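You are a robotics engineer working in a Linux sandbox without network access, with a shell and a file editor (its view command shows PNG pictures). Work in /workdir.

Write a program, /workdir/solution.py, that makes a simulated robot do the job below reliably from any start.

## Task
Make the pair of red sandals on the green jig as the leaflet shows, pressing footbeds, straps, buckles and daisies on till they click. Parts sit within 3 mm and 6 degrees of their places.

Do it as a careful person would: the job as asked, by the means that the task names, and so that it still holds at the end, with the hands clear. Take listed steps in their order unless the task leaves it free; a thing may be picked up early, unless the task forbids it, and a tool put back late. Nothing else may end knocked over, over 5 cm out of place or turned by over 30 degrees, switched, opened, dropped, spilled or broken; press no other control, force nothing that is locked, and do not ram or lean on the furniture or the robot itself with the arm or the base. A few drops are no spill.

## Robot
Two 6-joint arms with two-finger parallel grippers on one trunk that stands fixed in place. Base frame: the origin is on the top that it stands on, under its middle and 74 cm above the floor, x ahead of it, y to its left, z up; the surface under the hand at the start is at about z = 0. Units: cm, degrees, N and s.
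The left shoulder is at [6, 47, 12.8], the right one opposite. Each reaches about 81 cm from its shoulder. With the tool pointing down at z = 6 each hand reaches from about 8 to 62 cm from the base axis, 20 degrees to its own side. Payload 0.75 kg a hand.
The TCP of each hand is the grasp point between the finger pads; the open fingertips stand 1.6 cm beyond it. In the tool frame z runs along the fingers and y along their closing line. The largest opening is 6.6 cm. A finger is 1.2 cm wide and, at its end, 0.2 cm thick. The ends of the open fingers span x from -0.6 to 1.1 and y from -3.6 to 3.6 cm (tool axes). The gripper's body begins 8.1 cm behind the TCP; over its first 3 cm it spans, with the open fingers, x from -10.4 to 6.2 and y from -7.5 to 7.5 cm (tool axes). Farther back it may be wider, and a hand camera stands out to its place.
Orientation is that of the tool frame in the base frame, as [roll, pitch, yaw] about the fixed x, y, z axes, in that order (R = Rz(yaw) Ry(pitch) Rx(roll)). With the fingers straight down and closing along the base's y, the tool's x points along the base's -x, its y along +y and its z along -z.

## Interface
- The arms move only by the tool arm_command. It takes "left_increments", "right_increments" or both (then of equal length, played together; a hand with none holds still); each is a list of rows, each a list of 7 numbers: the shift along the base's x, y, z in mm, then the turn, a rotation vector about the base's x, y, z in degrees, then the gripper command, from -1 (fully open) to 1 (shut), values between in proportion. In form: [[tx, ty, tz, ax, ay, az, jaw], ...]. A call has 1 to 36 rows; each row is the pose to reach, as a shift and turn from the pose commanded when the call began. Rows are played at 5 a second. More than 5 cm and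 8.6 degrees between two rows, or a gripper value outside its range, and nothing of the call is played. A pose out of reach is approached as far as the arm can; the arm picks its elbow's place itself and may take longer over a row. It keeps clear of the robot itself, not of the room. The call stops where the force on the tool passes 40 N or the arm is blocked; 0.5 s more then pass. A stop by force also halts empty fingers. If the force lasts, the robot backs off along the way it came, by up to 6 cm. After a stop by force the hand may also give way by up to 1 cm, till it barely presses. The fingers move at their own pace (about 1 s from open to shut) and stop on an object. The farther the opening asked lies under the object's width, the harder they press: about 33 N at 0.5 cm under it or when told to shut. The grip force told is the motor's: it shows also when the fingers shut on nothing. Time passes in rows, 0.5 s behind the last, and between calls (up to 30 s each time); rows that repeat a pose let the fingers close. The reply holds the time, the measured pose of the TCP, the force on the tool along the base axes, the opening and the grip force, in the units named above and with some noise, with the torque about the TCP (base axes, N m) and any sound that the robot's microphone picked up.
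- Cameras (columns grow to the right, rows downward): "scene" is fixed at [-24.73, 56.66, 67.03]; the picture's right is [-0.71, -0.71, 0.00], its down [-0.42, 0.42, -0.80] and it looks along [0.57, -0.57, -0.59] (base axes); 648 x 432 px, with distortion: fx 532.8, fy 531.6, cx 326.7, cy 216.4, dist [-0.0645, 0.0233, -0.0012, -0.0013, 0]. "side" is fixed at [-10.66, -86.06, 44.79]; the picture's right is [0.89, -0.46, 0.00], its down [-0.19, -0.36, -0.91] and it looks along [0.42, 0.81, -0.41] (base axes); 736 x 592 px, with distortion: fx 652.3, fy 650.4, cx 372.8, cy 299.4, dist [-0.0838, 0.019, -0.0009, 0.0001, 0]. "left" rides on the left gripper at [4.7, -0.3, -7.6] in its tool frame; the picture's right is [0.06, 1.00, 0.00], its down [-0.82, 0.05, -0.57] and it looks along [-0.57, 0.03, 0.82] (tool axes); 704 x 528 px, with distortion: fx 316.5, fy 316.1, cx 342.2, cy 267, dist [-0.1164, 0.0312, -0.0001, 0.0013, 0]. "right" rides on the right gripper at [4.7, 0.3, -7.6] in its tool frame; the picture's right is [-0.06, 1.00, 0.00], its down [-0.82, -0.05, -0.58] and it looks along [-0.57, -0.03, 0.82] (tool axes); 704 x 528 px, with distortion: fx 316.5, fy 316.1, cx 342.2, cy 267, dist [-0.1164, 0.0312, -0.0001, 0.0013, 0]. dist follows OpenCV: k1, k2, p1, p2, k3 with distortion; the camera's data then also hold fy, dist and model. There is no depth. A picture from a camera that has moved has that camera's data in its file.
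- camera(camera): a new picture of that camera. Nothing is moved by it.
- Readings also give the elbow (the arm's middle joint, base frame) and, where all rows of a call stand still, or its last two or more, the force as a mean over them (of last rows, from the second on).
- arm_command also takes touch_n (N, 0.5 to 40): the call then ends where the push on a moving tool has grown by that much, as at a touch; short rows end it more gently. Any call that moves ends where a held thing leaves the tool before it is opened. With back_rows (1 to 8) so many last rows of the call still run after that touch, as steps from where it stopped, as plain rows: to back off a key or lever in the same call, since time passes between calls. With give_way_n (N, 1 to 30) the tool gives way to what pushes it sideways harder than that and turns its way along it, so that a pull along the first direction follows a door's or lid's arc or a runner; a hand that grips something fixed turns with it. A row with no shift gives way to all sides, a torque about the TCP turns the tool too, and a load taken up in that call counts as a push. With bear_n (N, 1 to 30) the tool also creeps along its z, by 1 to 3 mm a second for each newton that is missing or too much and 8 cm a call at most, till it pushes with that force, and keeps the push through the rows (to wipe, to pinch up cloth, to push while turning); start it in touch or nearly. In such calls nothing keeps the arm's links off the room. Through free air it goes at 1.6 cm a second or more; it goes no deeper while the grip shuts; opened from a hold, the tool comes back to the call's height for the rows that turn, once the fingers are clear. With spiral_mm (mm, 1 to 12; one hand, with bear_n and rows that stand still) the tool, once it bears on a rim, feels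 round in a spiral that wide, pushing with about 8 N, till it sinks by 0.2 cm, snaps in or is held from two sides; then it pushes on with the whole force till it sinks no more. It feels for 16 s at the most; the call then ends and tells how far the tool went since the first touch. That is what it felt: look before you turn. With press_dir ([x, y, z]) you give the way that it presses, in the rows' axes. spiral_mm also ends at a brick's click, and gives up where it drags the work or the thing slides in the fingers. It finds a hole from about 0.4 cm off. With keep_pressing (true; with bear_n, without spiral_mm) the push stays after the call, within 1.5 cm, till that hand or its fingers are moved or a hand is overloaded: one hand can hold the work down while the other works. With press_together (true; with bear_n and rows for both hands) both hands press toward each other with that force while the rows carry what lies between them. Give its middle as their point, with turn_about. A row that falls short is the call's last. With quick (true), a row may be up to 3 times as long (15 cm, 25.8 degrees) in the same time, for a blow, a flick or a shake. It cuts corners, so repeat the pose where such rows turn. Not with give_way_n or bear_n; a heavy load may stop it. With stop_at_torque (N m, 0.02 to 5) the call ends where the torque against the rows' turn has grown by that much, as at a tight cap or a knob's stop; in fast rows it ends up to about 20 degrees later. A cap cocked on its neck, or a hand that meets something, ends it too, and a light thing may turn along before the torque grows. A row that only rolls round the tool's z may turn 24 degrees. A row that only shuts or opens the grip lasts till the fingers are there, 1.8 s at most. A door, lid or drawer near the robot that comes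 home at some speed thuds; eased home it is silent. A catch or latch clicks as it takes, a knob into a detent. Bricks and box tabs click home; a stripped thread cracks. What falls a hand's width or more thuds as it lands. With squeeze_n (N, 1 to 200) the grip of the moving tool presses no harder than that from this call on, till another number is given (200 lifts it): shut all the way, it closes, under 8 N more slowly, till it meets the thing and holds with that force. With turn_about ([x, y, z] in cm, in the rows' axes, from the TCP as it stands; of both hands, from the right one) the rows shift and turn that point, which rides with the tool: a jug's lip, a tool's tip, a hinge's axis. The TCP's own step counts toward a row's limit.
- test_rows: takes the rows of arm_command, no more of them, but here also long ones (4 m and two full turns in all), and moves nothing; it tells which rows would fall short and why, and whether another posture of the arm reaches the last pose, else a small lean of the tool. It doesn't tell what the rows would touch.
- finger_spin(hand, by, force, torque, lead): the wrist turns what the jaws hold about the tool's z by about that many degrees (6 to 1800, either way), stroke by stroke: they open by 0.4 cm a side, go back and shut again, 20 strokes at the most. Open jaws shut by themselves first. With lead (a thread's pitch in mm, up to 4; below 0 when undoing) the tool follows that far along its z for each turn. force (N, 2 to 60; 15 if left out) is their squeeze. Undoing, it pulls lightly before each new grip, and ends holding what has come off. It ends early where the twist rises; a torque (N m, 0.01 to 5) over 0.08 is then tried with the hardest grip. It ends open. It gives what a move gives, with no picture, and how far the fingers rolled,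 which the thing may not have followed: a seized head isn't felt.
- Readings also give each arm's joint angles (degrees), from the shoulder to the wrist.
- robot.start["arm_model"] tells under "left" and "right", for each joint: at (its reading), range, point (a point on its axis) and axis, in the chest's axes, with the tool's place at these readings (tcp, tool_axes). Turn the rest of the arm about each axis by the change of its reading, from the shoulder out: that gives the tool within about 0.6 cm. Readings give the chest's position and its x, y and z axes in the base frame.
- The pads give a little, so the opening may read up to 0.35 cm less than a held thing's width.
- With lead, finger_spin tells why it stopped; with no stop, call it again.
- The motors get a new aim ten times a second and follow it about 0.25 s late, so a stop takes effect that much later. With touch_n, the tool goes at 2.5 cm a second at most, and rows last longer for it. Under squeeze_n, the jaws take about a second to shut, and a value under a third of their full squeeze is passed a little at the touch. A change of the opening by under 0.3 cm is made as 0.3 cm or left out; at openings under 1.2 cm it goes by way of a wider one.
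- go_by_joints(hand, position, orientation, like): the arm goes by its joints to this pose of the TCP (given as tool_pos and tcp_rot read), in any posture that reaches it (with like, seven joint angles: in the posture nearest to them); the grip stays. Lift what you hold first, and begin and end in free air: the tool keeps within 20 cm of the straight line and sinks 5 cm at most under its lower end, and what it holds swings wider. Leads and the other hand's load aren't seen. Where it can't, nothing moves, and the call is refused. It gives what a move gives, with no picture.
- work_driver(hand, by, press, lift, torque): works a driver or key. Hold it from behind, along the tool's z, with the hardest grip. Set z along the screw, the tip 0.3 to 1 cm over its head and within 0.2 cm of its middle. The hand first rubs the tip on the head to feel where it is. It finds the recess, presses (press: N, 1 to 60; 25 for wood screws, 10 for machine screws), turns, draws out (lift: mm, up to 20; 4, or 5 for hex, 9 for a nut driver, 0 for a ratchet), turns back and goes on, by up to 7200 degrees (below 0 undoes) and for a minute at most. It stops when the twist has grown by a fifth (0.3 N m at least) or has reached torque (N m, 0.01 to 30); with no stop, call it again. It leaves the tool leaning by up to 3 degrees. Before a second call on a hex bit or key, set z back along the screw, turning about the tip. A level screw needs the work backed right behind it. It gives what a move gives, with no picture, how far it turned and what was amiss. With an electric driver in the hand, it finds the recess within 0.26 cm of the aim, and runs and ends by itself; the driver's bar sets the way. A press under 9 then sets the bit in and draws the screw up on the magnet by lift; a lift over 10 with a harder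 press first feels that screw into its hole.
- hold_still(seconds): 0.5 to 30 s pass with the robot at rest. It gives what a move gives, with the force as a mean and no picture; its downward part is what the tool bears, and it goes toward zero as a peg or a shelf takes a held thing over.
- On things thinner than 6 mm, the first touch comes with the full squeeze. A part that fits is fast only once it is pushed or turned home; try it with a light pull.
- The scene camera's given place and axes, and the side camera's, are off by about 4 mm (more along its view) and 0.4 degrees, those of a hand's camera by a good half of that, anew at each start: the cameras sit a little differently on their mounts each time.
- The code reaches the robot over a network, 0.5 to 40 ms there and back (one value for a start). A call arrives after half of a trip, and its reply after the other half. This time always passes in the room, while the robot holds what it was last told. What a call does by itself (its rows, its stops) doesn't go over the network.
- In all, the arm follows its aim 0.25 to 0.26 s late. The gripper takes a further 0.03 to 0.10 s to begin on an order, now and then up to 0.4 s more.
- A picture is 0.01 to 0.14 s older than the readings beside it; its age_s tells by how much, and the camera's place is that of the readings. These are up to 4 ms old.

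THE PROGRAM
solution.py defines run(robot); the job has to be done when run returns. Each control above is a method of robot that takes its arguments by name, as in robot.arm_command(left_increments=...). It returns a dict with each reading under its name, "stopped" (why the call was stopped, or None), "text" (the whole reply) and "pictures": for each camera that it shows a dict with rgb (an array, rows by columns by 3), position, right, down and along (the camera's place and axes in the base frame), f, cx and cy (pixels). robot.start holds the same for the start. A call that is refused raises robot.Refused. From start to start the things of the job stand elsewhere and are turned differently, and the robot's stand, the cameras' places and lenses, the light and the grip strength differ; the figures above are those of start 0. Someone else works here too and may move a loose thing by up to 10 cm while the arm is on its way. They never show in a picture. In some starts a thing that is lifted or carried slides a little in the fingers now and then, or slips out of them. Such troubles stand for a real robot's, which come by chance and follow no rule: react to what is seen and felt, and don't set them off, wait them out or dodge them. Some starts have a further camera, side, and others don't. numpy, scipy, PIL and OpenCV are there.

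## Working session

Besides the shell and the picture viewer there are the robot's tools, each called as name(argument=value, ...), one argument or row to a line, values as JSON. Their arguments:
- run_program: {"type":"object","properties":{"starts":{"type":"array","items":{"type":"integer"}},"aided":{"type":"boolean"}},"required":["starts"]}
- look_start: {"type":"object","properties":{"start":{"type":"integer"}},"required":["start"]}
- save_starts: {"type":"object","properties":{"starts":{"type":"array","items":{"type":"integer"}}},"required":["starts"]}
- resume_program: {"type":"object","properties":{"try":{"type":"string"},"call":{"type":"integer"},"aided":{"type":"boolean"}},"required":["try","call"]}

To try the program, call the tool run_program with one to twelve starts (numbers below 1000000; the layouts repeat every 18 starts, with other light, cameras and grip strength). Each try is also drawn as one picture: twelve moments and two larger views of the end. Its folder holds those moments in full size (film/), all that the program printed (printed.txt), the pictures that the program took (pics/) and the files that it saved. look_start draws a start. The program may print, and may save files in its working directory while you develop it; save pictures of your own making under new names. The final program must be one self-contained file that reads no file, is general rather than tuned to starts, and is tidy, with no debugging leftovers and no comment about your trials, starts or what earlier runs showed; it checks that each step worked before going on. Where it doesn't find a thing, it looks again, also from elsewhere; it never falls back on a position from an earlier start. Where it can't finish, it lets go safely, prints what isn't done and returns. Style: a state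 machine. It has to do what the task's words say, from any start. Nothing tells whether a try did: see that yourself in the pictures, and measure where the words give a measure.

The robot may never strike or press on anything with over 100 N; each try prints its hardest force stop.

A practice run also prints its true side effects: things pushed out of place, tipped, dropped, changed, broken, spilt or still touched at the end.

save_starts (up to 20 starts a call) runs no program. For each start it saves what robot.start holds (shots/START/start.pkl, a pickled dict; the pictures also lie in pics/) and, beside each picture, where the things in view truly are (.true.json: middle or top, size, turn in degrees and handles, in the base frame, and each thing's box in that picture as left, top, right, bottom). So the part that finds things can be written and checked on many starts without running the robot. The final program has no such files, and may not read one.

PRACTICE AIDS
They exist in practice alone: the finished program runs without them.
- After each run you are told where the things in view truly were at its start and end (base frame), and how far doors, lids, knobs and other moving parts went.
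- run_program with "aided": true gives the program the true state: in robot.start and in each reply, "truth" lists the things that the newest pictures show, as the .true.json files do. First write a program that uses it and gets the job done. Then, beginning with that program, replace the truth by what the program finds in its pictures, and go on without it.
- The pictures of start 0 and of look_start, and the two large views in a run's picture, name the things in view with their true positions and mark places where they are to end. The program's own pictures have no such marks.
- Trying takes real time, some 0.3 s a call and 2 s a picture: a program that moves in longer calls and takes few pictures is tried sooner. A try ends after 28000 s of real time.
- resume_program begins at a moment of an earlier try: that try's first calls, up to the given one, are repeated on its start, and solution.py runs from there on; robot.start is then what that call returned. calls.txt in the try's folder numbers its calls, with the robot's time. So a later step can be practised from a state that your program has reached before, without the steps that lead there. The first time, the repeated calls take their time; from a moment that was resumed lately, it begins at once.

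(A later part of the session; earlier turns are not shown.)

```bash
cd /workdir && cat src/c_vision.py src/d_kinematics.py src/e_room.py
```

```text
# ---------------------------------------------------------------- pictures

TABLE_GREY = 180
PALE = (TAN, CREAM, MINT, WHITE, STEEL)
ANY = (-9, -8, 8, 9)
# Soft limits of log green, log red over green and log blue over green, against the table's colour.
LOOKS = {
    RED: [(ANY, (.3, .6, 8, 9), (-.6, -.4, 8, 9)), ((-.9, -.6, 8, 9), (.24, .38, 8, 9), (-.19, -.12, 8, 9))],
    TAN: [((-.85, -.45, 8, 9), (.08, .14, .29, .42), (-.55, -.42, -.12, -.06)),
          (ANY, (.08, .14, .29, .42), (-.55, -.42, -.3, -.22))],
    CREAM: [((-1.6, -1, 8, 9), (-.02, .04, .11, .17), (-.26, -.17, -.06, -.02)),
            ((.15, .3, 8, 9), (-.05, -.01, .11, .17), (-.26, -.17, 0, .04))],
    GREEN: [((-9, -8, -.45, -.1), (-.45, -.33, -.1, -.04), (-.2, -.13, 0, .06))],
    MINT: [((-.75, -.35, 8, 9), (-.27, -.2, -.1, -.04), (-.17, -.11, -.03, .02))],
    BROWN: [((-9, -8, -.6, -.2), (.08, .17, .32, .45), (-.42, -.32, -.13, -.05))],
    WHITE: [((-1.4, -.8, 8, 9), (.005, .045, .11, .2), (-.2, -.09, .02, .07))],
    STEEL: [((-1.6, -1, 8, 9), (-.13, -.05, .14, .35), (-.12, -.05, .06, .12))],
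    YELLOW: [((-1.6, -1, 8, 9), (0, .1, .35, .5), (-9, -8, -.6, -.38))],
    BLACK: [((-9, -8, -.9, -.4), ANY, ANY)],
    TABLE: [((-1.6, -1, 8, 9), (-.08, -.03, .02, .06), (-.08, -.03, .03, .08))],
}


@dataclass(eq=False)
class Body:
    shape: Shape
    pose: np.ndarray

    @property
    def middle(self):
        return apply(self.pose, self.shape.middle[None])[0]


def likeness(colour, rgb):
    """How well balanced pixels fit a colour, from 0 to 1."""
    red, green, blue = np.moveaxis(np.log((rgb + 6) / (TABLE_GREY + 6)), -1, 0)
    traits = green, red - green, blue - green
    return np.max([np.prod([ramp(trait, a, b) * ramp(trait, d, c) for trait, (a, b, c, d) in zip(traits, box)], 0)
                   for box in LOOKS[colour]], 0)


@functools.lru_cache(maxsize=None)
def undistortion(width, height, f, fy, cx, cy, dist):
    """Maps to a slightly larger picture without distortion, its valid pixels and its centre."""
    size, centre = (width + 60, height + 44), np.array([cx + 30, cy + 22])
    columns, rows = cv2.initUndistortRectifyMap(
        np.array([[f, 0, cx], [0, fy, cy], [0, 0, 1]]), np.array(dist), None,
        np.array([[f, 0, centre[0]], [0, f, centre[1]], [0, 0, 1]]), size, cv2.CV_32FC1)
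    valid = (columns > 3) & (columns < width - 4) & (rows > 3) & (rows < height - 4)
    return columns, rows, valid.astype(np.uint8), centre


def sample(image, pixels, how=cv2.INTER_LINEAR):
    """Values of an image at pixels (rows, columns, 2); zero outside it."""
    return cv2.remap(image, pixels.astype(np.float32), None, how)


class View:
    """A picture of a hand camera, with the joint angles at which it was taken."""

    def __init__(self, picture, linkage, joints, gains):
        height, width = picture['rgb'].shape[:2]
        columns, rows, valid, self.centre = undistortion(
            width, height, *[picture[key] for key in ('f', 'fy', 'cx', 'cy')], tuple(picture['dist']))
        self.f, self.linkage, self.joints, self.gains = picture['f'], linkage, joints, gains
        self.image = cv2.remap(cv2.GaussianBlur(picture['rgb'], (0, 0), .6), columns, rows, cv2.INTER_CUBIC)
        self.free = valid.copy()
        self.located = None, None

    @property
    def tool(self):
        """Where the tool was, by the newest calibration."""
        if self.located[0] is not self.linkage.errors:
            self.located = self.linkage.errors, self.linkage.tool(self.joints)
        return self.located[1]

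    @property
    def pose(self):
        return self.tool @ self.linkage.mount

    def pixels(self, points):
        """Pixels of points given in the camera's axes."""
        return points[..., :2] / np.maximum(points[..., 2:], .3) * self.f + self.centre

    def project(self, points):
        return self.pixels(apply(invert(self.pose), points))

    def colours(self, pixels):
        return sample(self.image, pixels) * self.gains

    def shows(self, pixels):
        return sample(self.free, pixels, cv2.INTER_NEAREST) > 0

    def hide(self, points):
        """Takes the hull of these points out of the picture."""
        hull = cv2.convexHull(self.project(points).round().astype(np.int32))
        cv2.fillConvexPoly(self.free, hull, 0)
        cv2.polylines(self.free, [hull], True, 0, 7)

    def hide_fingers(self, sections, opening):
        rings = finger_rings(sections, opening)
        for side, k in itertools.product((1, -1), range(len(rings) - 1)):
            self.hide(apply(self.tool, rings[k:k + 2].reshape(-1, 3) * [1, side, 1]))

    def find_edges(self, pixels, normals, colours, reach):
        """How far along its normal each outline pixel's true edge lies, and how clear that edge is."""
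        steps = np.arange(-reach - 3, reach + 4)
        line = pixels[:, None] + steps[:, None] * normals[:, None]
        beside = 1.2 * normals[:, None, ::-1] * (-1, 1)
        profile = (self.colours(line - beside) + self.colours(line) + self.colours(line + beside)) / 3
        change = profile[:, 2:] - profile[:, :-2]
        steepness = np.linalg.norm(change, axis=-1) / 2
        before, here, after = steepness[:, 1:-3], steepness[:, 2:-2], steepness[:, 3:-1]
        alike = np.zeros(profile.shape[:2])
        for colour in np.unique(colours):
            alike[colours == colour] = likeness(colour, profile[colours == colour])
        darker = change[:, 2:-2].sum(-1) < 0
        ends = np.maximum(1 - alike[:, 5:-1], np.isin(colours, PALE)[:, None] * np.where(darker, .7, .3))
        ends = np.where(colours[:, None] == BLACK, ~darker, ends)
        scores = (alike[:, 1:-5] * ends * ramp(here / (profile[:, 3:-3].mean(-1) + 25), .02, .12)
                  * (here >= before) * (here > after) * self.shows(line[:, 3:-3]))
        offsets = steps[3:-3] + .5 * (before - after) / np.minimum(before - 2 * here + after, -1e-6)
        best = np.arange(len(pixels)), (scores * np.exp(-.85 * (steps[3:-3] / reach) ** 2)).argmax(1)
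        return np.clip(offsets[best], -reach - 1, reach + 1), scores[best]


class Aspect:
    """The side of a body that is turned to a camera."""

    def __init__(self, view, body):
        self.view, self.shape = view, body.shape
        in_camera = invert(view.pose) @ body.pose
        self.corners = apply(in_camera, self.shape.corners)
        eye = invert(in_camera)[:3, 3]
        self.facing = ((eye - self.shape.corners[self.shape.faces[:, 0]]) * self.shape.normals).sum(1) > 0
        triangles = self.corners[self.shape.faces[self.facing]]
        walls = np.cross(triangles[:, [2, 0, 1]], triangles[:, [1, 2, 0]])
        self.volumes, self.walls = (walls[:, 0] * triangles[:, 0]).sum(1), walls.astype(np.float32)
        pixels = view.pixels(self.corners)
        self.low, self.high = pixels.min(0), pixels.max(0)

    def hits(self, pixels):
        """Which pixels' rays meet the body, at what depth and colour; the farthest first."""
        inside = np.flatnonzero(((pixels >= self.low) & (pixels <= self.high)).all(1))
        rays = raised((pixels[inside] - self.view.centre) / self.view.f, 1).astype(np.float32)
        a, b, c = [rays @ self.walls[:, k].T for k in range(3)]
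        ray, face = np.nonzero(np.minimum(np.minimum(a, b), c) >= 0)
        depth = self.volumes[face] / (a[ray, face] + b[ray, face] + c[ray, face] + 1e-12)
        order = np.argsort(-depth)
        return inside[ray[order]], depth[order], self.shape.colours[self.facing][face[order]]

    def outline(self, aspects, step):
        """Points a step apart on the visible outline, with their pixels' normals and their colours."""
        first, second = self.facing[self.shape.edge_faces.T]
        edges = np.vstack([self.shape.edges[first & ~second], self.shape.edges[second & ~first, ::-1]])
        faces = np.r_[self.shape.edge_faces[first & ~second, 0], self.shape.edge_faces[second & ~first, 1]]
        a, b = self.corners[edges[:, 0]], self.corners[edges[:, 1]]
        length = np.r_[0, np.cumsum(np.linalg.norm(np.cross(unit(a), unit(b)), axis=1) * self.view.f)]
        at = np.arange(step / 2, length[-1], step)
        k = np.searchsorted(length, at, 'right') - 1
        points = a[k] + (b[k] - a[k]) * ((at - length[k]) / np.diff(length)[k])[:, None]
        normals, colours = unit(np.cross(a[k], b[k])[:, :2]), self.shape.colours[faces[k]]
        pixels, z = self.view.pixels(points), points[:, 2]
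        keep = (z > 2) & self.view.shows(pixels[None])[0] if len(z) else z > 2
        points, normals, colours, pixels, z = points[keep], normals[keep], colours[keep], pixels[keep], z[keep]
        (outer, inner), (behind, own) = np.reshape(
            cast(aspects, np.vstack([pixels + 1.5 * normals, pixels - .7 * normals])), (2, 2, -1))
        keep = (own == colours) & (behind != colours) & (inner > z - .45) & (outer > z - .4)
        return points[keep], normals[keep], colours[keep]


def cast(aspects, pixels):
    """Depth and colour of the nearest surface at each pixel."""
    depths, colours = np.full(len(pixels), 1e3), np.full(len(pixels), TABLE)
    for aspect in aspects:
        ray, depth, colour = aspect.hits(pixels)
        nearer = (depth > 0) & (depth < depths[ray])
        depths[ray[nearer]], colours[ray[nearer]] = depth[nearer], colour[nearer]
    return depths, colours


def in_line(view, bodies, group):
    """The bodies that may hide the group or lie behind it."""
    def cones(these):
        rays = np.reshape([body.middle for body in these], (-1, 3)) - view.pose[:3, 3]
        sines = np.array([body.shape.radius for body in these]) / np.linalg.norm(rays, axis=1)
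        return unit(rays), np.arcsin(np.minimum(sines, 1))
    (rays, widths), (own_rays, own_widths) = cones(bodies), cones(group)
    near = (np.arccos(np.clip(rays @ own_rays.T, -1, 1)) < widths[:, None] + own_widths).any(1)
    return [body for body, keep in zip(bodies, near) if keep and body not in group]


@dataclass
class Fit:
    carry: np.ndarray  # takes the bodies from where they were thought to where they are seen
    information: np.ndarray
    share: float  # of the visible outline that lies on edges
    count: int


def fit_edges(group, views, others, frame, spreads, reaches, step=4.):
    """Moves a rigid group of bodies onto the edges in the views; spreads bound that move in the frame's axes."""
    scenery = [[Aspect(view, body) for body in in_line(view, others, group)] for view in views]
    moved, prior = np.eye(4), np.diag(spreads ** -2.)
    for reach in reaches:
        carry = frame @ moved @ invert(frame)
        rows = [np.zeros((0, 8))]
        for view, still in zip(views, scenery):
            aspects = [Aspect(view, Body(body.shape, carry @ body.pose)) for body in group]
            points, normals, colours = map(np.concatenate, zip(*[
                aspect.outline(aspects + still, step) for aspect in aspects]))
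            if len(points):
                ways = view.f / points[:, 2:] * np.c_[normals, -(normals * points[:, :2]).sum(1) / points[:, 2]]
                to_frame = invert(frame @ moved) @ view.pose
                ways = ways @ to_frame[:3, :3].T
                rows.append(np.c_[ways, np.cross(apply(to_frame, points), ways),
                                  np.transpose(view.find_edges(view.pixels(points), normals, colours, reach))])
        rows = np.vstack(rows)
        slopes, offsets, clear = rows[:, :6], rows[:, 6], rows[:, 7] * (rows[:, 7] > .12)
        twist = np.zeros(6)
        for scale in np.maximum(reach / np.array([1.5, 3, 5, 5]), .5):
            weights = clear / (1 + ((offsets - slopes @ twist) / scale) ** 2) / (2 * scale) ** 2
            information = (slopes.T * weights) @ slopes
            twist = np.linalg.solve(information + prior, slopes.T @ (weights * offsets) - prior @ to_twist(moved))
        moved = moved @ from_twist(twist)
    on_edge = (clear > 0) * ramp(abs(offsets - slopes @ twist), 2, 1)
    return Fit(frame @ moved @ invert(frame), information, on_edge.sum() / (len(rows) + 5), len(rows))
# ---------------------------------------------------------------- kinematics

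UPPER_ARM, FOREARM, WRIST_TO_TCP = np.array([5.955, 0, 30]), 30., 20.
JOINT_LOW = np.array([-170, -95, 27, -150, 14, -171])
JOINT_HIGH = np.array([170, 67, 165, 150, 123, 171])
STIFFNESS = np.radians([43, 265, 227, 10, 37, 10.4]) * 100  # N cm per degree


def chain(joints):
    """Tool pose from the shoulder, with a point on each joint's axis and that axis."""
    joints = np.asarray(joints, float)
    rotation, place = np.eye(3), np.zeros(joints.shape[:-1] + (3,))
    links = {1: UPPER_ARM, 2: np.array([0, 0, FOREARM]), 5: np.array([0, 0, WRIST_TO_TCP])}
    points, axes = [], []
    for k, axis in enumerate((2, 1, 1, 2, 1, 2)):
        rotation = rotation @ turn(axis, joints[..., k])
        points.append(place)
        axes.append(rotation[..., axis])
        if k in links:
            place = place + rotation @ links[k]
    return pose(rotation, place), np.stack(points, -2), np.stack(axes, -2)


def solve_chain(tool):
    """Elbow-up joint angles for tool poses given from the shoulder; NaN out of reach."""
    wrist = tool[..., :3, 3] - WRIST_TO_TCP * tool[..., :3, 2]
    upper, crook = np.linalg.norm(UPPER_ARM), np.arctan2(UPPER_ARM[0], UPPER_ARM[2])
    cosine = ((wrist ** 2).sum(-1) - upper ** 2 - FOREARM ** 2) / (2 * upper * FOREARM)
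    bend = np.arccos(np.where(np.abs(cosine) <= 1, cosine, np.nan))
    waist = np.arctan2(wrist[..., 1], wrist[..., 0])
    lean = (np.arctan2(np.hypot(wrist[..., 0], wrist[..., 1]), wrist[..., 2])
            - np.arctan2(FOREARM * np.sin(bend), upper + FOREARM * np.cos(bend)))
    forearm = turn(2, np.degrees(waist)) @ turn(1, np.degrees(lean + bend))
    rest = np.swapaxes(forearm, -1, -2) @ tool[..., :3, :3]
    return np.degrees(np.stack([
        waist, lean - crook, bend + crook, np.arctan2(rest[..., 1, 2], rest[..., 0, 2]),
        np.arccos(np.clip(rest[..., 2, 2], -1, 1)), np.arctan2(rest[..., 2, 1], -rest[..., 2, 0])], -1))


def within_limits(joints, margin=0.):
    return ((joints > JOINT_LOW + margin) & (joints < JOINT_HIGH - margin)).all(-1)


def sag_and_friction(joints):
    """How far each joint hangs under its aim, and half the width of its dead band."""
    tool, points, axes = chain(joints)
    levers = np.stack([points[2] - points[1], points[3] - points[2], 20 * tool[:3, 2], 20 * tool[:3, 0]])
    moments = axes @ np.cross(levers, [0, 0, -1 / 30]).T
    weights = np.array([[0, 0, 0, 0], [.7, .6, 0, 0], [0, .44, .23, -.16],
                        [0, 0, .8, 0], [0, 0, .3, 0], [0, 0, 0, 0]])
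    sag = (moments * weights).sum(1)
    return sag, np.array([.145, .152 + .649 * abs(sag[1]), .39, .2, .23, .16])


class Linkage:
    """Maps an arm's joint readings to the true poses of its camera and fingers."""

    PRIOR = np.r_[np.radians([1.5, 1.5, 1.5, 3, 3, 3]), spread(.8, 1.), spread(.12, .25)]

    def __init__(self, shoulder, mount):
        self.shoulder, self.mount = shoulder, mount
        self.errors = np.zeros(18)  # joint offsets, twist of the base, twist of the hand

    def ends(self):
        """What comes before the first joint and after the last one."""
        return (self.shoulder @ from_twist(self.errors[6:12]),
                self.mount @ from_twist(self.errors[12:]) @ invert(self.mount))

    def tool(self, joints):
        base, hand = self.ends()
        return base @ chain(joints + np.degrees(self.errors[:6]))[0] @ hand

    def camera(self, joints):
        return self.tool(joints) @ self.mount

    def joints(self, tool):
        base, hand = self.ends()
        return solve_chain(invert(base) @ tool @ invert(hand)) - np.degrees(self.errors[:6])

    def slopes(self, joints):
        """Twist of the camera, in its own axes, for each of the errors: (n, 6, 18)."""
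        base, _ = self.ends()
        _, points, axes = chain(joints + np.degrees(self.errors[:6]))
        camera = self.camera(joints)
        count = len(camera)
        points = np.concatenate([apply(base, points), np.tile(base[:3, 3], (count, 6, 1))], 1)
        axes = np.concatenate([axes @ base[:3, :3].T, np.tile(np.eye(6, 3, -3), (count, 1, 1))], 1)
        shifts = np.cross(axes, camera[:, None, :3, 3] - points)
        shifts[:, 6:9] = np.eye(3)
        rows = np.concatenate([shifts @ camera[:, :3, :3], axes @ camera[:, :3, :3]], 2)
        return np.swapaxes(np.concatenate([rows, np.tile(np.eye(6), (count, 1, 1))], 1), 1, 2)


class Calibration:
    """Finds the errors of both arms and the places of the flat landmarks together."""

    FLEX = spread(.04, .07)

    def __init__(self):
        self.sightings = []

    def add(self, view, body, seen_at, information):
        """The picture shows the body at seen_at (camera axes), as sure as information says."""
        flexed = information - information @ np.linalg.solve(information + np.diag(self.FLEX ** -2), information)
        self.sightings.append((view.linkage, body, view.joints, seen_at, flexed))

    def forget(self, body):
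        """The body was moved: its sightings so far go to a stand-in."""
        stand_in = copy.copy(body)
        self.sightings = [(s[0], stand_in if s[1] is body else s[1], *s[2:]) for s in self.sightings]

    def solve(self, rounds=3):
        linkages = list(dict.fromkeys(s[0] for s in self.sightings))
        bodies = list(dict.fromkeys(s[1] for s in self.sightings))
        first = 18 * len(linkages)
        for _ in range(rounds if self.sightings else 0):
            weights = np.r_[np.tile(Linkage.PRIOR ** -2, len(linkages)), np.tile([.1, .1, 10], len(bodies))]
            normal = np.diag(weights)
            pull = -weights * np.r_[np.concatenate([k.errors for k in linkages]), np.zeros(3 * len(bodies))]
            for (i, linkage), (j, body) in itertools.product(enumerate(linkages), enumerate(bodies)):
                group = [s[2:] for s in self.sightings if s[0] is linkage and s[1] is body]
                if not group:
                    continue
                joints, seen_at, information = map(np.array, zip(*group))
                camera = linkage.camera(joints)
                miss = to_twist(invert(camera) @ body.pose @ invert(seen_at))
                to_camera = np.swapaxes(camera[:, :3, :3], 1, 2)
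                of_body = np.zeros((len(group), 6, 3))
                of_body[:, :3, :2] = to_camera[:, :, :2]
                of_body[:, :3, 2:] = to_camera @ np.cross([0, 0, 1], camera[:, :3, 3] - body.pose[:3, 3])[..., None]
                of_body[:, 3:, 2] = to_camera[:, :, 2]
                slopes = np.concatenate([linkage.slopes(joints), -of_body], 2)
                surprise = np.einsum('ni,nij,nj->n', miss, information, miss)
                information = information / (1 + surprise / max(25, 3 * np.median(surprise)))[:, None, None]
                columns = np.r_[18 * i + np.arange(18), first + 3 * j + np.arange(3)]
                normal[np.ix_(columns, columns)] += np.einsum('nik,nij,njl->kl', slopes, information, slopes,
                                                              optimize=True)
                pull[columns] += np.einsum('nik,nij,nj->k', slopes, information, miss, optimize=True)
            step = np.linalg.solve(normal, pull)
            for i, linkage in enumerate(linkages):
                linkage.errors = linkage.errors + step[18 * i:18 * i + 18]
            for body, (dx, dy, dyaw) in zip(bodies, step[first:].reshape(-1, 3)):
                body.pose = shift(dx, dy) @ body.pose @ pose(turn(2, np.degrees(dyaw)))
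# ---------------------------------------------------------------- free space

BASE_RADIUS, BASE_TOP, POLE_RADIUS = 10.5, 8., 5.
LEAFLET_GAP, LEAFLET_HALF_WIDTH, LEAFLET_SLOPE, LEAFLET_TOP = 15., 22., 2., 30.


@functools.lru_cache(maxsize=None)
def gripper_points(opening):
    """Points on the gripper in tool axes, and the level of clearance that each needs."""
    sections = np.array(FINGER)
    depths = np.r_[np.linspace(1.6, -.8, 9), np.linspace(-1.4, -6.2, 8)]
    rings = finger_rings(np.c_[depths, np.array([np.interp(depths, sections[:, 0], column)
                                                 for column in sections.T[1:]]).T], opening)
    rings = np.concatenate([rings, (2 * rings + rings[:, [1, 0, 3, 2]]) / 3], 1).reshape(-1, 3)
    fingers = np.vstack([rings, rings * [1, -1, 1]])
    rim = oblong(8.3, 7.5, 1.5, 2) + (-2.1, 0)
    rim = np.vstack([rim + share * (np.roll(rim, 1, 0) - rim) for share in np.arange(8) / 8])
    wrist = 4.5 * turn(2, np.arange(12) * 30)[:, :2, 0]
    body = np.vstack([raised(rim, -8.1), raised(rim[::3] / 2, -8.1), raised(rim[::2], -11.5),
                      *[raised(wrist, z) for z in (-16, -20, -24)]])
    return np.vstack([fingers, body]), np.r_[np.digitize(-fingers[:, 2], [0, 3]), np.full(len(body), 3)]


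class Room:
    """Height maps of what stands on the table, grown by margins from narrow to wide."""

    CELL, CORNER, SIZE = .15, np.array([-15., -66.]), (580, 880)
    MARGINS = (1, 2, 3, 5, 8, 12)  # cells

    def __init__(self, bodies, bases, leaflet, floor=0):
        x, y = np.ogrid[:self.SIZE[0], :self.SIZE[1]]
        x, y = (x + .5) * self.CELL + self.CORNER[0], (y + .5) * self.CELL + self.CORNER[1]
        heights = np.clip((x - leaflet[0]) * LEAFLET_SLOPE, 0, LEAFLET_TOP) * (abs(y - leaflet[1]) < LEAFLET_HALF_WIDTH)
        heights[np.hypot(x, y) < POLE_RADIUS] = 200
        for base in bases:
            heights[np.hypot(x - base[0], y - base[1]) < BASE_RADIUS] = BASE_TOP
        heights = np.maximum(heights, floor).astype(np.float32)
        for body in bodies:
            dots = apply(body.pose, body.shape.dots(self.CELL / 1.4)[0])
            np.maximum.at(heights.ravel(), self.cells(dots), dots[:, 2].astype(np.float32))
        maps = []
        for margin in range(1, self.MARGINS[-1] + 1):
            heights = cv2.dilate(heights, cv2.getStructuringElement(
                cv2.MORPH_RECT if margin % 3 == 2 else cv2.MORPH_CROSS, (3, 3)))
            if margin in self.MARGINS:
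                maps.append(heights.ravel() + np.float32(.6 * margin * self.CELL))
        self.maps = np.array(maps)

    def cells(self, points):
        row, column = [np.clip(((points[..., k] - self.CORNER[k]) / self.CELL).astype(np.int32), 0, self.SIZE[k] - 1)
                       for k in (0, 1)]
        return row * self.SIZE[1] + column

    def ground(self, points, level=0):
        """Height of the highest thing under and round the points."""
        return self.maps[level, self.cells(points)] - .6 * self.MARGINS[level] * self.CELL

    def roominess(self, poses, points, levels, sink=0.):
        """0 where the points collide at these poses, up to 3 where they have plenty of room."""
        world = apply(poses.astype(np.float32), points.astype(np.float32))
        cells, z = self.cells(world), world[..., 2] - np.reshape(sink, (-1, 1))
        return sum((z > self.maps[np.minimum(levels + extra, len(self.maps) - 1), cells]).all(-1).astype(int)
                   for extra in range(3))
```

```bash
cd /workdir && cat src/f_hand.py src/g_search.py src/h_parts.py
```

```text
# ---------------------------------------------------------------- arms

FULL_OPENING = 6.6
NEUTRAL = np.array([0, -8, 108, 0, 80, 0.])


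class Blocked(Exception):
    """A move ended before its goal."""


def camera_pose(picture):
    axes = np.c_[picture['right'], picture['down'], picture['along']]
    return pose(Rotation.from_matrix(axes).as_matrix(), picture['position'])


class Hand:
    """One arm, moved in true poses of the tool despite its sag, friction and misreadings."""

    def __init__(self, robot, name):
        self.robot, self.name = robot, name
        self.side = 1 if name == 'left' else -1
        self.shoulder = pose(at=np.round(np.add(robot.start['chest position'],
                                                robot.start['arm_model'][name]['point'][1]), 1))
        self.snapped = False
        self.read(robot.start)
        self.given_mount = invert(self.reading) @ camera_pose(robot.start['pictures'][name])
        self.linkage = Linkage(self.shoulder, self.given_mount)
        self.aim, self.aim_is_exact = self.reading, False
        self.grip, self.gains = FULL_OPENING, np.ones(3, np.float32)

    def view(self):
        picture = self.robot.camera(camera=self.name)['pictures'][self.name]
        reading = camera_pose(picture) @ invert(self.given_mount)
        return View(picture, self.linkage, solve_chain(invert(self.shoulder) @ reading), self.gains)

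    def learn_camera(self, views):
        """Balances the colours on the bare table, and finds the camera's mount from the fingers' edges."""
        grid = level_grid(np.arange(8, 17, .5), self.side * np.arange(0, 28, .5), 0)
        rgb = np.vstack([view.colours(view.project(grid))[view.shows(view.project(grid))] for view in views])
        self.gains *= TABLE_GREY / np.median(rgb[rgb.min(1) > .5 * np.percentile(rgb, 90)], 0)
        mounts = []
        for view in map(copy.copy, views):
            view.free = view.free.copy()
            view.hide_fingers(FINGER[:-1], self.opening)
            fingers = Body(make_fingers(FINGERTIP, self.opening), view.tool)
            fit = fit_edges([fingers], [view], [], view.pose, spread(.3, .5), (20, 14, 10, 6, 3, 2), 3.)
            mounts.append((fit.share, to_twist(invert(self.linkage.mount) @ invert(fit.carry @ view.tool) @ view.pose)))
        best = sorted(mounts, key=lambda mount: -mount[0])[:5]
        self.linkage.mount = self.linkage.mount @ from_twist(np.median([twist for _, twist in best], 0))
        for view in views:
            view.hide_fingers(FINGER, self.opening)

    def read(self, reply):
        self.reading = pose(Rotation.from_euler('xyz', reply[self.name + '_tcp_rot'], degrees=True).as_matrix(),
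                            reply[self.name + '_tool_pos'])
        self.joints = solve_chain(invert(self.shoulder) @ self.reading)
        self.opening = reply[self.name + '_opening']
        self.force = np.array(reply.get(self.name + '_mean force', reply[self.name + '_wrist_force']))
        self.posture = reply[self.name + '_joint angles']
        self.snapped = self.snapped or 'snap' in reply.get('heard', '')

    @property
    def tool(self):
        return self.linkage.tool(self.joints)

    def aims(self, joints, ways=0.):
        """Commands that bring the joints to these angles when they turn these ways."""
        sag, friction = np.swapaxes([sag_and_friction(row) for row in joints], 0, 1)
        return joints - sag + friction * ways

    def rows(self, aims, origin):
        poses = self.shoulder @ chain(aims)[0]
        turns = Rotation.from_matrix(poses[:, :3, :3] @ origin[:3, :3].T).as_rotvec(degrees=True)
        for before, after in itertools.pairwise(turns):
            if np.linalg.norm(after - before) > 180:
                after -= 360 * unit(after)
        jaw = np.clip(1 - 2 * self.grip / FULL_OPENING, -1, 1)
        rows = np.c_[10 * (poses[:, :3, 3] - origin[:3, 3]), turns, np.full(len(poses), jaw)]
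        return {self.name + '_increments': rows.tolist()}, poses[-1]

    def play(self, aims, **options):
        for first in range(0, len(aims), 24):
            rows, self.aim = self.rows(aims[first:first + 24], self.aim)
            reply = self.robot.arm_command(**rows, **options)
            self.read(reply)
            if reply['stopped'] or 'out of reach' in reply['text']:
                self.aim, self.aim_is_exact = self.reading, False
                raise Blocked(reply['stopped'] or 'out of reach')

    def recover_aim(self):
        """After a stop the commanded pose is known only roughly; a move by joints sets it anew."""
        if not self.aim_is_exact:
            self.aim = self.shoulder @ chain(self.aims([self.joints])[0])[0]
            angles = Rotation.from_matrix(self.aim[:3, :3]).as_euler('xyz', degrees=True)
            self.read(self.robot.go_by_joints(hand=self.name, position=self.aim[:3, 3].tolist(),
                                              orientation=angles.tolist(),
                                              like=list(self.posture)))
            self.aim_is_exact = True

    def follow(self, path, speed=3.5):
        """Runs along a dense path of joint angles, at most speed cm a row, easing in and out."""
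        poses = chain(path)[0]
        distance, angle = apart(poses[:-1], poses[1:])
        length = np.r_[0, np.cumsum(np.maximum(distance / speed, angle / min(6., 3 * speed)))]
        count = int(length[-1]) + 2
        pace = np.ones(count)
        pace[[0, -1]] = .5
        at = np.cumsum(pace) / pace.sum() * length[-1]
        joints = np.array([np.interp(at, length, column) for column in path.T]).T
        ways = np.clip(np.diff(joints, axis=0, prepend=path[:1]) / .05, -1, 1)
        self.play(np.vstack([self.aims(joints, ways), self.aims(joints[-1:], ways[-1]), self.aims(joints[-1:])]))

    def slide(self, goal, speed=1.):
        """Goes straight to the goal."""
        path = self.linkage.joints(between(self.tool, goal, np.linspace(0, 1, 12)))
        if not within_limits(path, -3).all():
            raise Blocked('out of reach')
        self.follow(path, speed)

    def settle(self, goal, tolerance=.07, tries=5):
        """Nudges the joints until the fingertips rest at the goal."""
        wanted, lag = self.linkage.joints(goal), np.zeros(6)
        for _ in range(tries):
            if self.miss(goal) < tolerance:
                return True
            error = wanted - self.joints
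            ways = np.clip(error / .04, -1, 1)
            push = self.aims([wanted], ways) + lag
            self.play(np.vstack([push, push, self.aims([wanted]) + lag]))
            lag = np.clip(lag + .6 * (wanted - self.joints), -.5, .5)
        return self.miss(goal) < tolerance

    def miss(self, goal):
        distance, angle = apart(self.tool @ shift(z=1.6), goal @ shift(z=1.6))
        return max(distance, angle / 10)

    def push(self, contact, forces):
        """Presses straight down with these forces, a row each, where the tool meets something at contact."""
        joints = self.linkage.joints(contact)
        tool, points, axes = chain(joints)
        give = np.cross(axes, tool[:3, 3] + TIP * tool[:3, 2] - points)[:, 2] / -STIFFNESS
        ways = np.sign(give) * ramp(abs(give), 0, .01)
        self.play(self.aims([joints], ways * np.sign(forces)[:, None]) + np.outer(forces, give))

    def set_grip(self, opening, rows=4, **options):
        self.grip = opening
        self.play(np.repeat(self.aims([self.joints]), rows, 0), **options)

    def detour(self, goal, shares):
        """Joint angles to the goal, rising by these shares towards the neutral posture after and before the ends."""
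        ends = np.array([self.joints, self.linkage.joints(goal)])
        neutral = np.where([True, False, False, False, False, True], ends, NEUTRAL)
        knots = [ends[0], *(ends + np.c_[list(shares)] * (neutral - ends)), ends[1]]
        return np.vstack([np.linspace(a, b, 1 + int(abs(b - a).max() / 1.5), endpoint=False)
                          for a, b in itertools.pairwise(knots)] + [ends[1]])

    def route(self, goal, room, points, levels):
        """A path of joint angles to the goal that keeps these points of the tool clear, or None."""
        if not within_limits(self.linkage.joints(goal), -3) or not room.roominess(goal[None], points, levels)[0]:
            return None
        refusals = 0
        for shares in sorted(itertools.product((0, .25, .55, 1), repeat=2), key=sum):
            path = self.detour(goal, shares)
            poses = self.linkage.tool(path)
            travelled = np.r_[0, np.cumsum(apart(poses[:-1], poses[1:])[0])]
            from_ends = np.minimum(travelled, travelled[-1] - travelled)
            roominess = room.roominess(poses, points, levels, np.minimum(.3 * from_ends, 2.5))
            if (roominess >= np.digitize(from_ends, [1, 3, 6]))[travelled > 1].all() and min(shares) >= refusals / 2:
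                if self.can_follow(path[::-4][::-1]):
                    return path
                refusals += 1
        return None

    def can_follow(self, path):
        """Whether the robot would keep clear of itself on this path."""
        picks = np.unique(np.linspace(0, len(path) - 1, 30).round().astype(int))
        rows, _ = self.rows(self.aims(path[picks]), self.aim)
        return 'fall short' not in self.robot.test_rows(**rows)['text']

    def viewpoints(self, target, distance, heading, pitch):
        """Tool poses that show the target above the fingertips, those most like the wish first."""
        turns, leans, nearer = [grid.ravel() for grid in np.meshgrid(
            np.arange(-180, 180, 15), np.arange(-30, 46, 7.5), (1, .85, .7, 1.2))]
        cameras = pose(down(heading + turns, pitch + leans)) @ self.linkage.mount
        cameras[:, :3, 3] = target - distance * nearer[:, None] * (cameras[:, :3, :3] @ unit(np.array([0, -.36, 1])))
        tools = cameras @ invert(self.linkage.mount)
        order = np.argsort((turns / 35) ** 2 + (leans / 14) ** 2 + (np.log(nearer) / .17) ** 2)
        return tools[order[within_limits(self.linkage.joints(tools), 3)[order]]]

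    def upright_poses(self):
        """The tool's pose with the fingers straight down, turned as little as possible first."""
        return pose(down(yaw_of(self.tool) + 180 + np.array([0, 45, -45, 90, -90, 180])), self.tool[:3, 3])
# ---------------------------------------------------------------- searching

def evidence(view, points, colours, others):
    """For each colour, how much better it explains the picture at these points than the known things do."""
    pixels = view.project(points)
    rgb, shown = view.colours(pixels), view.shows(pixels)
    known = cast([Aspect(view, body) for body in others], pixels[shown])[1]
    explained = np.zeros(len(known))
    for colour in np.unique(known):
        explained[known == colour] = likeness(colour, rgb[shown][known == colour])
    out = np.zeros(points.shape[:-1] + (len(colours),), np.float32)
    out[shown] = np.transpose([likeness(colour, rgb[shown]) - explained for colour in colours])
    return out, shown


def level_grid(xs, ys, z):
    return np.stack(np.broadcast_arrays(xs[:, None], ys, z), -1)


def sees(view, point, lowest=.55):
    ray = view.pose[:3, 3] - point
    return ray[2] > lowest * np.linalg.norm(ray) and view.shows(view.project(point[None])[None])[0, 0]


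def best_views(views, point, count):
    """The nearest views of a point, chosen to look from different sides."""
    left, chosen = [view for view in views if sees(view, point)], []
    while left and len(chosen) < count:
        def cost(view):
            ray = view.pose[:3, 3] - point
            repeats = sum(ramp(unit(ray) @ unit(other.pose[:3, 3] - point), .92, 1) for other in chosen)
            return np.linalg.norm(ray) * (1 + .5 * repeats)
        chosen.append(min(left, key=cost))
        left.remove(chosen[-1])
    return chosen


def seeds(colour, size, heights, views, others, area, count, room=None):
    """Places in the area where the views agree on unexplained patches of a colour."""
    cell = np.clip(size / 8, .3, 1)
    xs, ys = np.arange(*area[0], cell), np.arange(*area[1], cell)
    layers = []
    for z in heights:
        grid, total, weight = level_grid(xs, ys, z), 0, .5
        for view in views:
            pixels = view.project(grid)
            near = view.shows(pixels) * ramp(unit(view.pose[:3, 3] - grid)[..., 2], .45, .7)
            total, weight = total + near * likeness(colour, view.colours(pixels)), weight + near
        layers.append(ramp(total / weight, .25, .6))
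    found = np.max(layers, 0) * (room.ground(grid, 3) < BASE_TOP - .5 if room else 1)
    for body in others:
        dots, faces = body.shape.dots(.25)
        cells = ((apply(body.pose, dots[body.shape.colours[faces] == colour])[:, :2] - (xs[0], ys[0])) / cell).round()
        taken = np.zeros(found.shape, bool)
        taken[tuple(cells[((cells >= 0) & (cells < found.shape)).all(1)].astype(int).T)] = True
        found[ndimage.binary_dilation(taken, np.ones((3, 3)))] = 0
    found = ndimage.gaussian_filter(found, size / 3 / cell, mode='constant')
    floor, places = max(.1 * found.max(), .01), []
    while found.max() > floor and len(places) < count:
        i, j = np.unravel_index(found.argmax(), found.shape)
        places.append(np.array([xs[i], ys[j]]))
        found[np.hypot(xs[:, None] - xs[i], ys - ys[j]) < .9 * size] = 0
    return places


def silhouettes(shape, poses, view, centre, cell, half, colours):
    """The shape at each pose as the view would see it on the level plane through the centre."""
    dots, faces = shape.dots(round(cell / 1.7, 2))
    eye, side = view.pose[:3, 3], 2 * half + 1
    towards = ((invert(poses) @ np.r_[eye, 1])[:, :3] - shape.middle) @ shape.normals[faces].T > 0
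    rays = (apply(poses, dots) - eye).astype(np.float32)
    cells = (eye[:2] - centre[:2] + rays[..., :2] * (centre[2] - eye[2]) / rays[..., 2:]) / cell + half + .5
    which, dot = np.nonzero(towards & ((cells >= 0) & (cells < side)).all(-1))
    labels = np.full((len(poses), side, side), -1, np.int8)
    labels[(which, *cells[which, dot].astype(int).T)] = shape.colours[faces[dot]]
    return (labels[:, None] == np.reshape(colours, (-1, 1, 1))).reshape(len(poses), -1).astype(np.float32)


def guesses(shape, rotations, place, floors, views, others, count):
    """Poses near a place, resting on one of the floors, whose silhouettes explain the views best."""
    cell, half, travel = max(.12, shape.radius / 15), 19, 10
    colours = np.unique(shape.colours)
    rotations, floors = np.tile(rotations, (len(floors), 1, 1)), np.repeat(floors, len(rotations))
    heights = floors - ((shape.corners - shape.middle) @ rotations[:, 2].T).min(0)
    poses = pose(rotations, raised(np.tile(place, (len(heights), 1)), heights)) @ shift(*-shape.middle)
    centre = np.r_[place, heights.min()]
    steps = cell * np.arange(-half - travel, half + travel + 1)
    grid = level_grid(place[0] + steps, place[1] + steps, centre[2])
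    near = [body for body in others if np.linalg.norm(body.middle - centre) < body.shape.radius + steps[-1] + 4]
    scores = np.zeros(((2 * travel + 1) ** 2, len(poses)))
    for view in views:
        windows = np.lib.stride_tricks.sliding_window_view(evidence(view, grid, colours, near)[0],
                                                           (2 * half + 1,) * 2, (0, 1))
        scores += windows.reshape(len(scores), -1) @ silhouettes(shape, poses, view, centre, cell, half, colours).T
    poses[:, :2, 3] += cell * (np.transpose(np.divmod(scores.argmax(0), 2 * travel + 1)) - travel)
    scores, chosen = scores.max(0) * cell ** 2 / max(1, len(views)), []
    for k in np.argsort(-scores):
        distance, angle = apart(np.array([p for _, p in chosen] + [poses[k]]), poses[k])
        if len(chosen) < count and scores[k] > 0 and ((angle > 28) | (distance > .5 * shape.radius))[:-1].all():
            chosen.append((scores[k], poses[k]))
    return chosen
# ---------------------------------------------------------------- parts

PAD_MIDDLE, TIP = .3, 1.6  # x and z of the fingertips' middle in the tool's axes
LEANS = np.arange(-172.5, 181, 7.5)
FROM_ABOVE, FROM_THE_EDGES = LEANS[abs(LEANS) <= 38], LEANS[abs(abs(LEANS) - 90) <= 30]


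@dataclass
class Pinch:
    """A place where a left part can be taken, with the fingers leaning round the closing line."""
    point: tuple
    across: np.ndarray  # turns x into the closing line
    width: float
    depth: float  # of the fingertips beyond the point
    leans: np.ndarray
    cost: float = 0.
    funnel: float = 0.  # how much the way in and out bends towards the part's z


@dataclass
class Grasp:
    tool: np.ndarray  # in the part's axes
    way_out: np.ndarray  # in the tool's axes
    width: float
    cost: float

    @property
    def gap(self):
        return min(round(self.width + 1.2, 1), FULL_OPENING)


@dataclass(eq=False)
class Kind:
    name: str
    shape: Shape
    colours: tuple  # what to look for
    seat: tuple  # its place on the left outsole
    lead_in: float  # how far above its seat it first meets the sandal
    leans: list  # turns about x and y in which it may be found
    pinches: list
    folds: int = 1  # how many turns about z look the same
    soft: bool = False  # it gives in the grip


def band_pinches(points):
    """Pinches of an arch's band from its edges, at points given by x, z and the slope of the band's normal."""
    return [Pinch((x, 0, z), turn(1, -slope), .4, .2, FROM_THE_EDGES, 5) for x, z, slope in points]


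ACROSS, ALONG = turn(2, 0), turn(2, 90)
UPRIGHT, FLAT = [(0, 0)], [(0, 0), (90, 0), (-90, 0), (112, 0), (-112, 0)]
TUMBLED = [(0, 0), (90, 0), (-90, 0), (0, 90), (0, -90), (180, 0)]
OUTSOLE, FOOTBED, *_ = KINDS = [
    Kind('outsole', make_outsole(), (CREAM,), (0, 0, 0), .8, UPRIGHT,
         [Pinch((-.11, -.7, .6), ACROSS, 5.6, .32, FROM_ABOVE), Pinch((-.07, -3, .6), ACROSS, 5.2, .32, FROM_ABOVE, 5)],
         soft=True),
    Kind('footbed', make_footbed(), (TAN,), (0, 0, 1), .6, UPRIGHT,
         [Pinch((-.1, -.6, .6), ACROSS, 5.46, .25, FROM_ABOVE), Pinch((-.08, -2.75, 1.1), ACROSS, 5.05, .6, FROM_ABOVE, 8)],
         soft=True),
    Kind('heel strap', make_heel_strap(), (RED,), (0, -6.15, 1.66), .9, TUMBLED,
         [Pinch((0, 1.4, 3.5), ACROSS, 5.2, .7, LEANS), Pinch((0, -2.03, 3.8), ALONG, .4, .6, LEANS, 6)]
         + [Pinch((x, 1.5, 3.8), ACROSS, .4, .5, LEANS, 7) for x in (-2.4, 2.4)]),
    Kind('instep strap', make_arch(2.535, 1.3, [2.62, 2.92, 3.24, 3.22, 2.95, 2.82, 2.75, 2.68, 2.58], 1.1, .21, 4.83),
         (RED,), (-.08, -.52, 1.7), .9, FLAT,
         [Pinch((0, 0, 1.7), ACROSS, 5.4, .45, LEANS, 0, .8), Pinch((STUD_X, 0, 4.2), ALONG, 2.2, .9, FROM_ABOVE, 3)]
         + band_pinches([(2.535, 1.1, 0), (-2.535, 1.1, 0), (2.2, 3.3, 25), (-2, 3.1, 143)])),
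    Kind('toe strap', make_arch(3.02, 1.2, [3.06, 3.02, 2.69, 2.34, 2.14, 2.15, 2.32, 2.63, 2.96], .8, .25, 3.81),
         (RED,), (.04, 3.63, 1.7), .9, FLAT,
         [Pinch((0, 0, 1.5), ACROSS, 6.4, .34, LEANS, 5, .8), Pinch((0, 0, 3.3), ALONG, 1.6, .9, FROM_ABOVE)]
         + band_pinches([(3.02, 1, 0), (-3.02, 1, 0), (1.7, 3.3, 78), (-1.6, 3, 116)])),
    Kind('buckle', make_buckle(), (RED, STEEL), (-.08 + STUD_X, -.52, 6.55), .5,
         [(0, 0), (30, 0), (0, 30), (22, 22), (22, -22), (90, 0), (0, 90), (180, 0)],
         [Pinch((0, 0, .4), ALONG, 1.9, .15, LEANS), Pinch((0, 0, .4), ACROSS, 2.4, .15, LEANS, .5)], folds=2),
    Kind('daisy', make_daisy(), (YELLOW, WHITE), (.04 + STUD_X, 3.63, 5.53), .6,
         [(0, 0), (35, 0), (60, 0), (90, 0), (180, 0)],
         [Pinch((0, 0, .38), turn(2, yaw), 1.9, .13, LEANS) for yaw in (22.5, 67.5, 112.5, 157.5)], folds=8),
]


class Part(Body):
    def __init__(self, kind, side):
        super().__init__(kind.shape if side > 0 else kind.shape.mirrored(), None)
        self.kind, self.side = kind, side
        self.name = ('left ' if side > 0 else 'right ') + kind.name
        self.seat = shift(*np.multiply(kind.seat, (side, 1, 1)))
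        self.on_jig = None  # its pose on the jig, once it is seated

    def rotations(self):
        """The ways it may lie, for a search."""
        leans = np.array([turn(0, x) @ turn(1, y) for x, y in self.kind.leans])
        return (turn(2, np.arange(0, 360, 12))[:, None] @ leans).reshape(-1, 3, 3)

    def grasps(self):
        out, mirror = [], np.diag([self.side, 1, 1])
        for pinch, flip in itertools.product(self.kind.pinches, (-90, 90)):
            for lean in pinch.leans:
                depth = pinch.depth - .25 * abs(np.sin(np.radians(2 * lean))) * (pinch.depth < .35)
                tool = (pose(mirror @ pinch.across @ mirror @ down(flip, lean), mirror @ pinch.point)
                        @ shift(-PAD_MIDDLE, 0, depth - TIP))
                out.append(Grasp(tool, unit(pinch.funnel * tool[2, :3] - (0, 0, 1)), pinch.width, pinch.cost))
        return out
```

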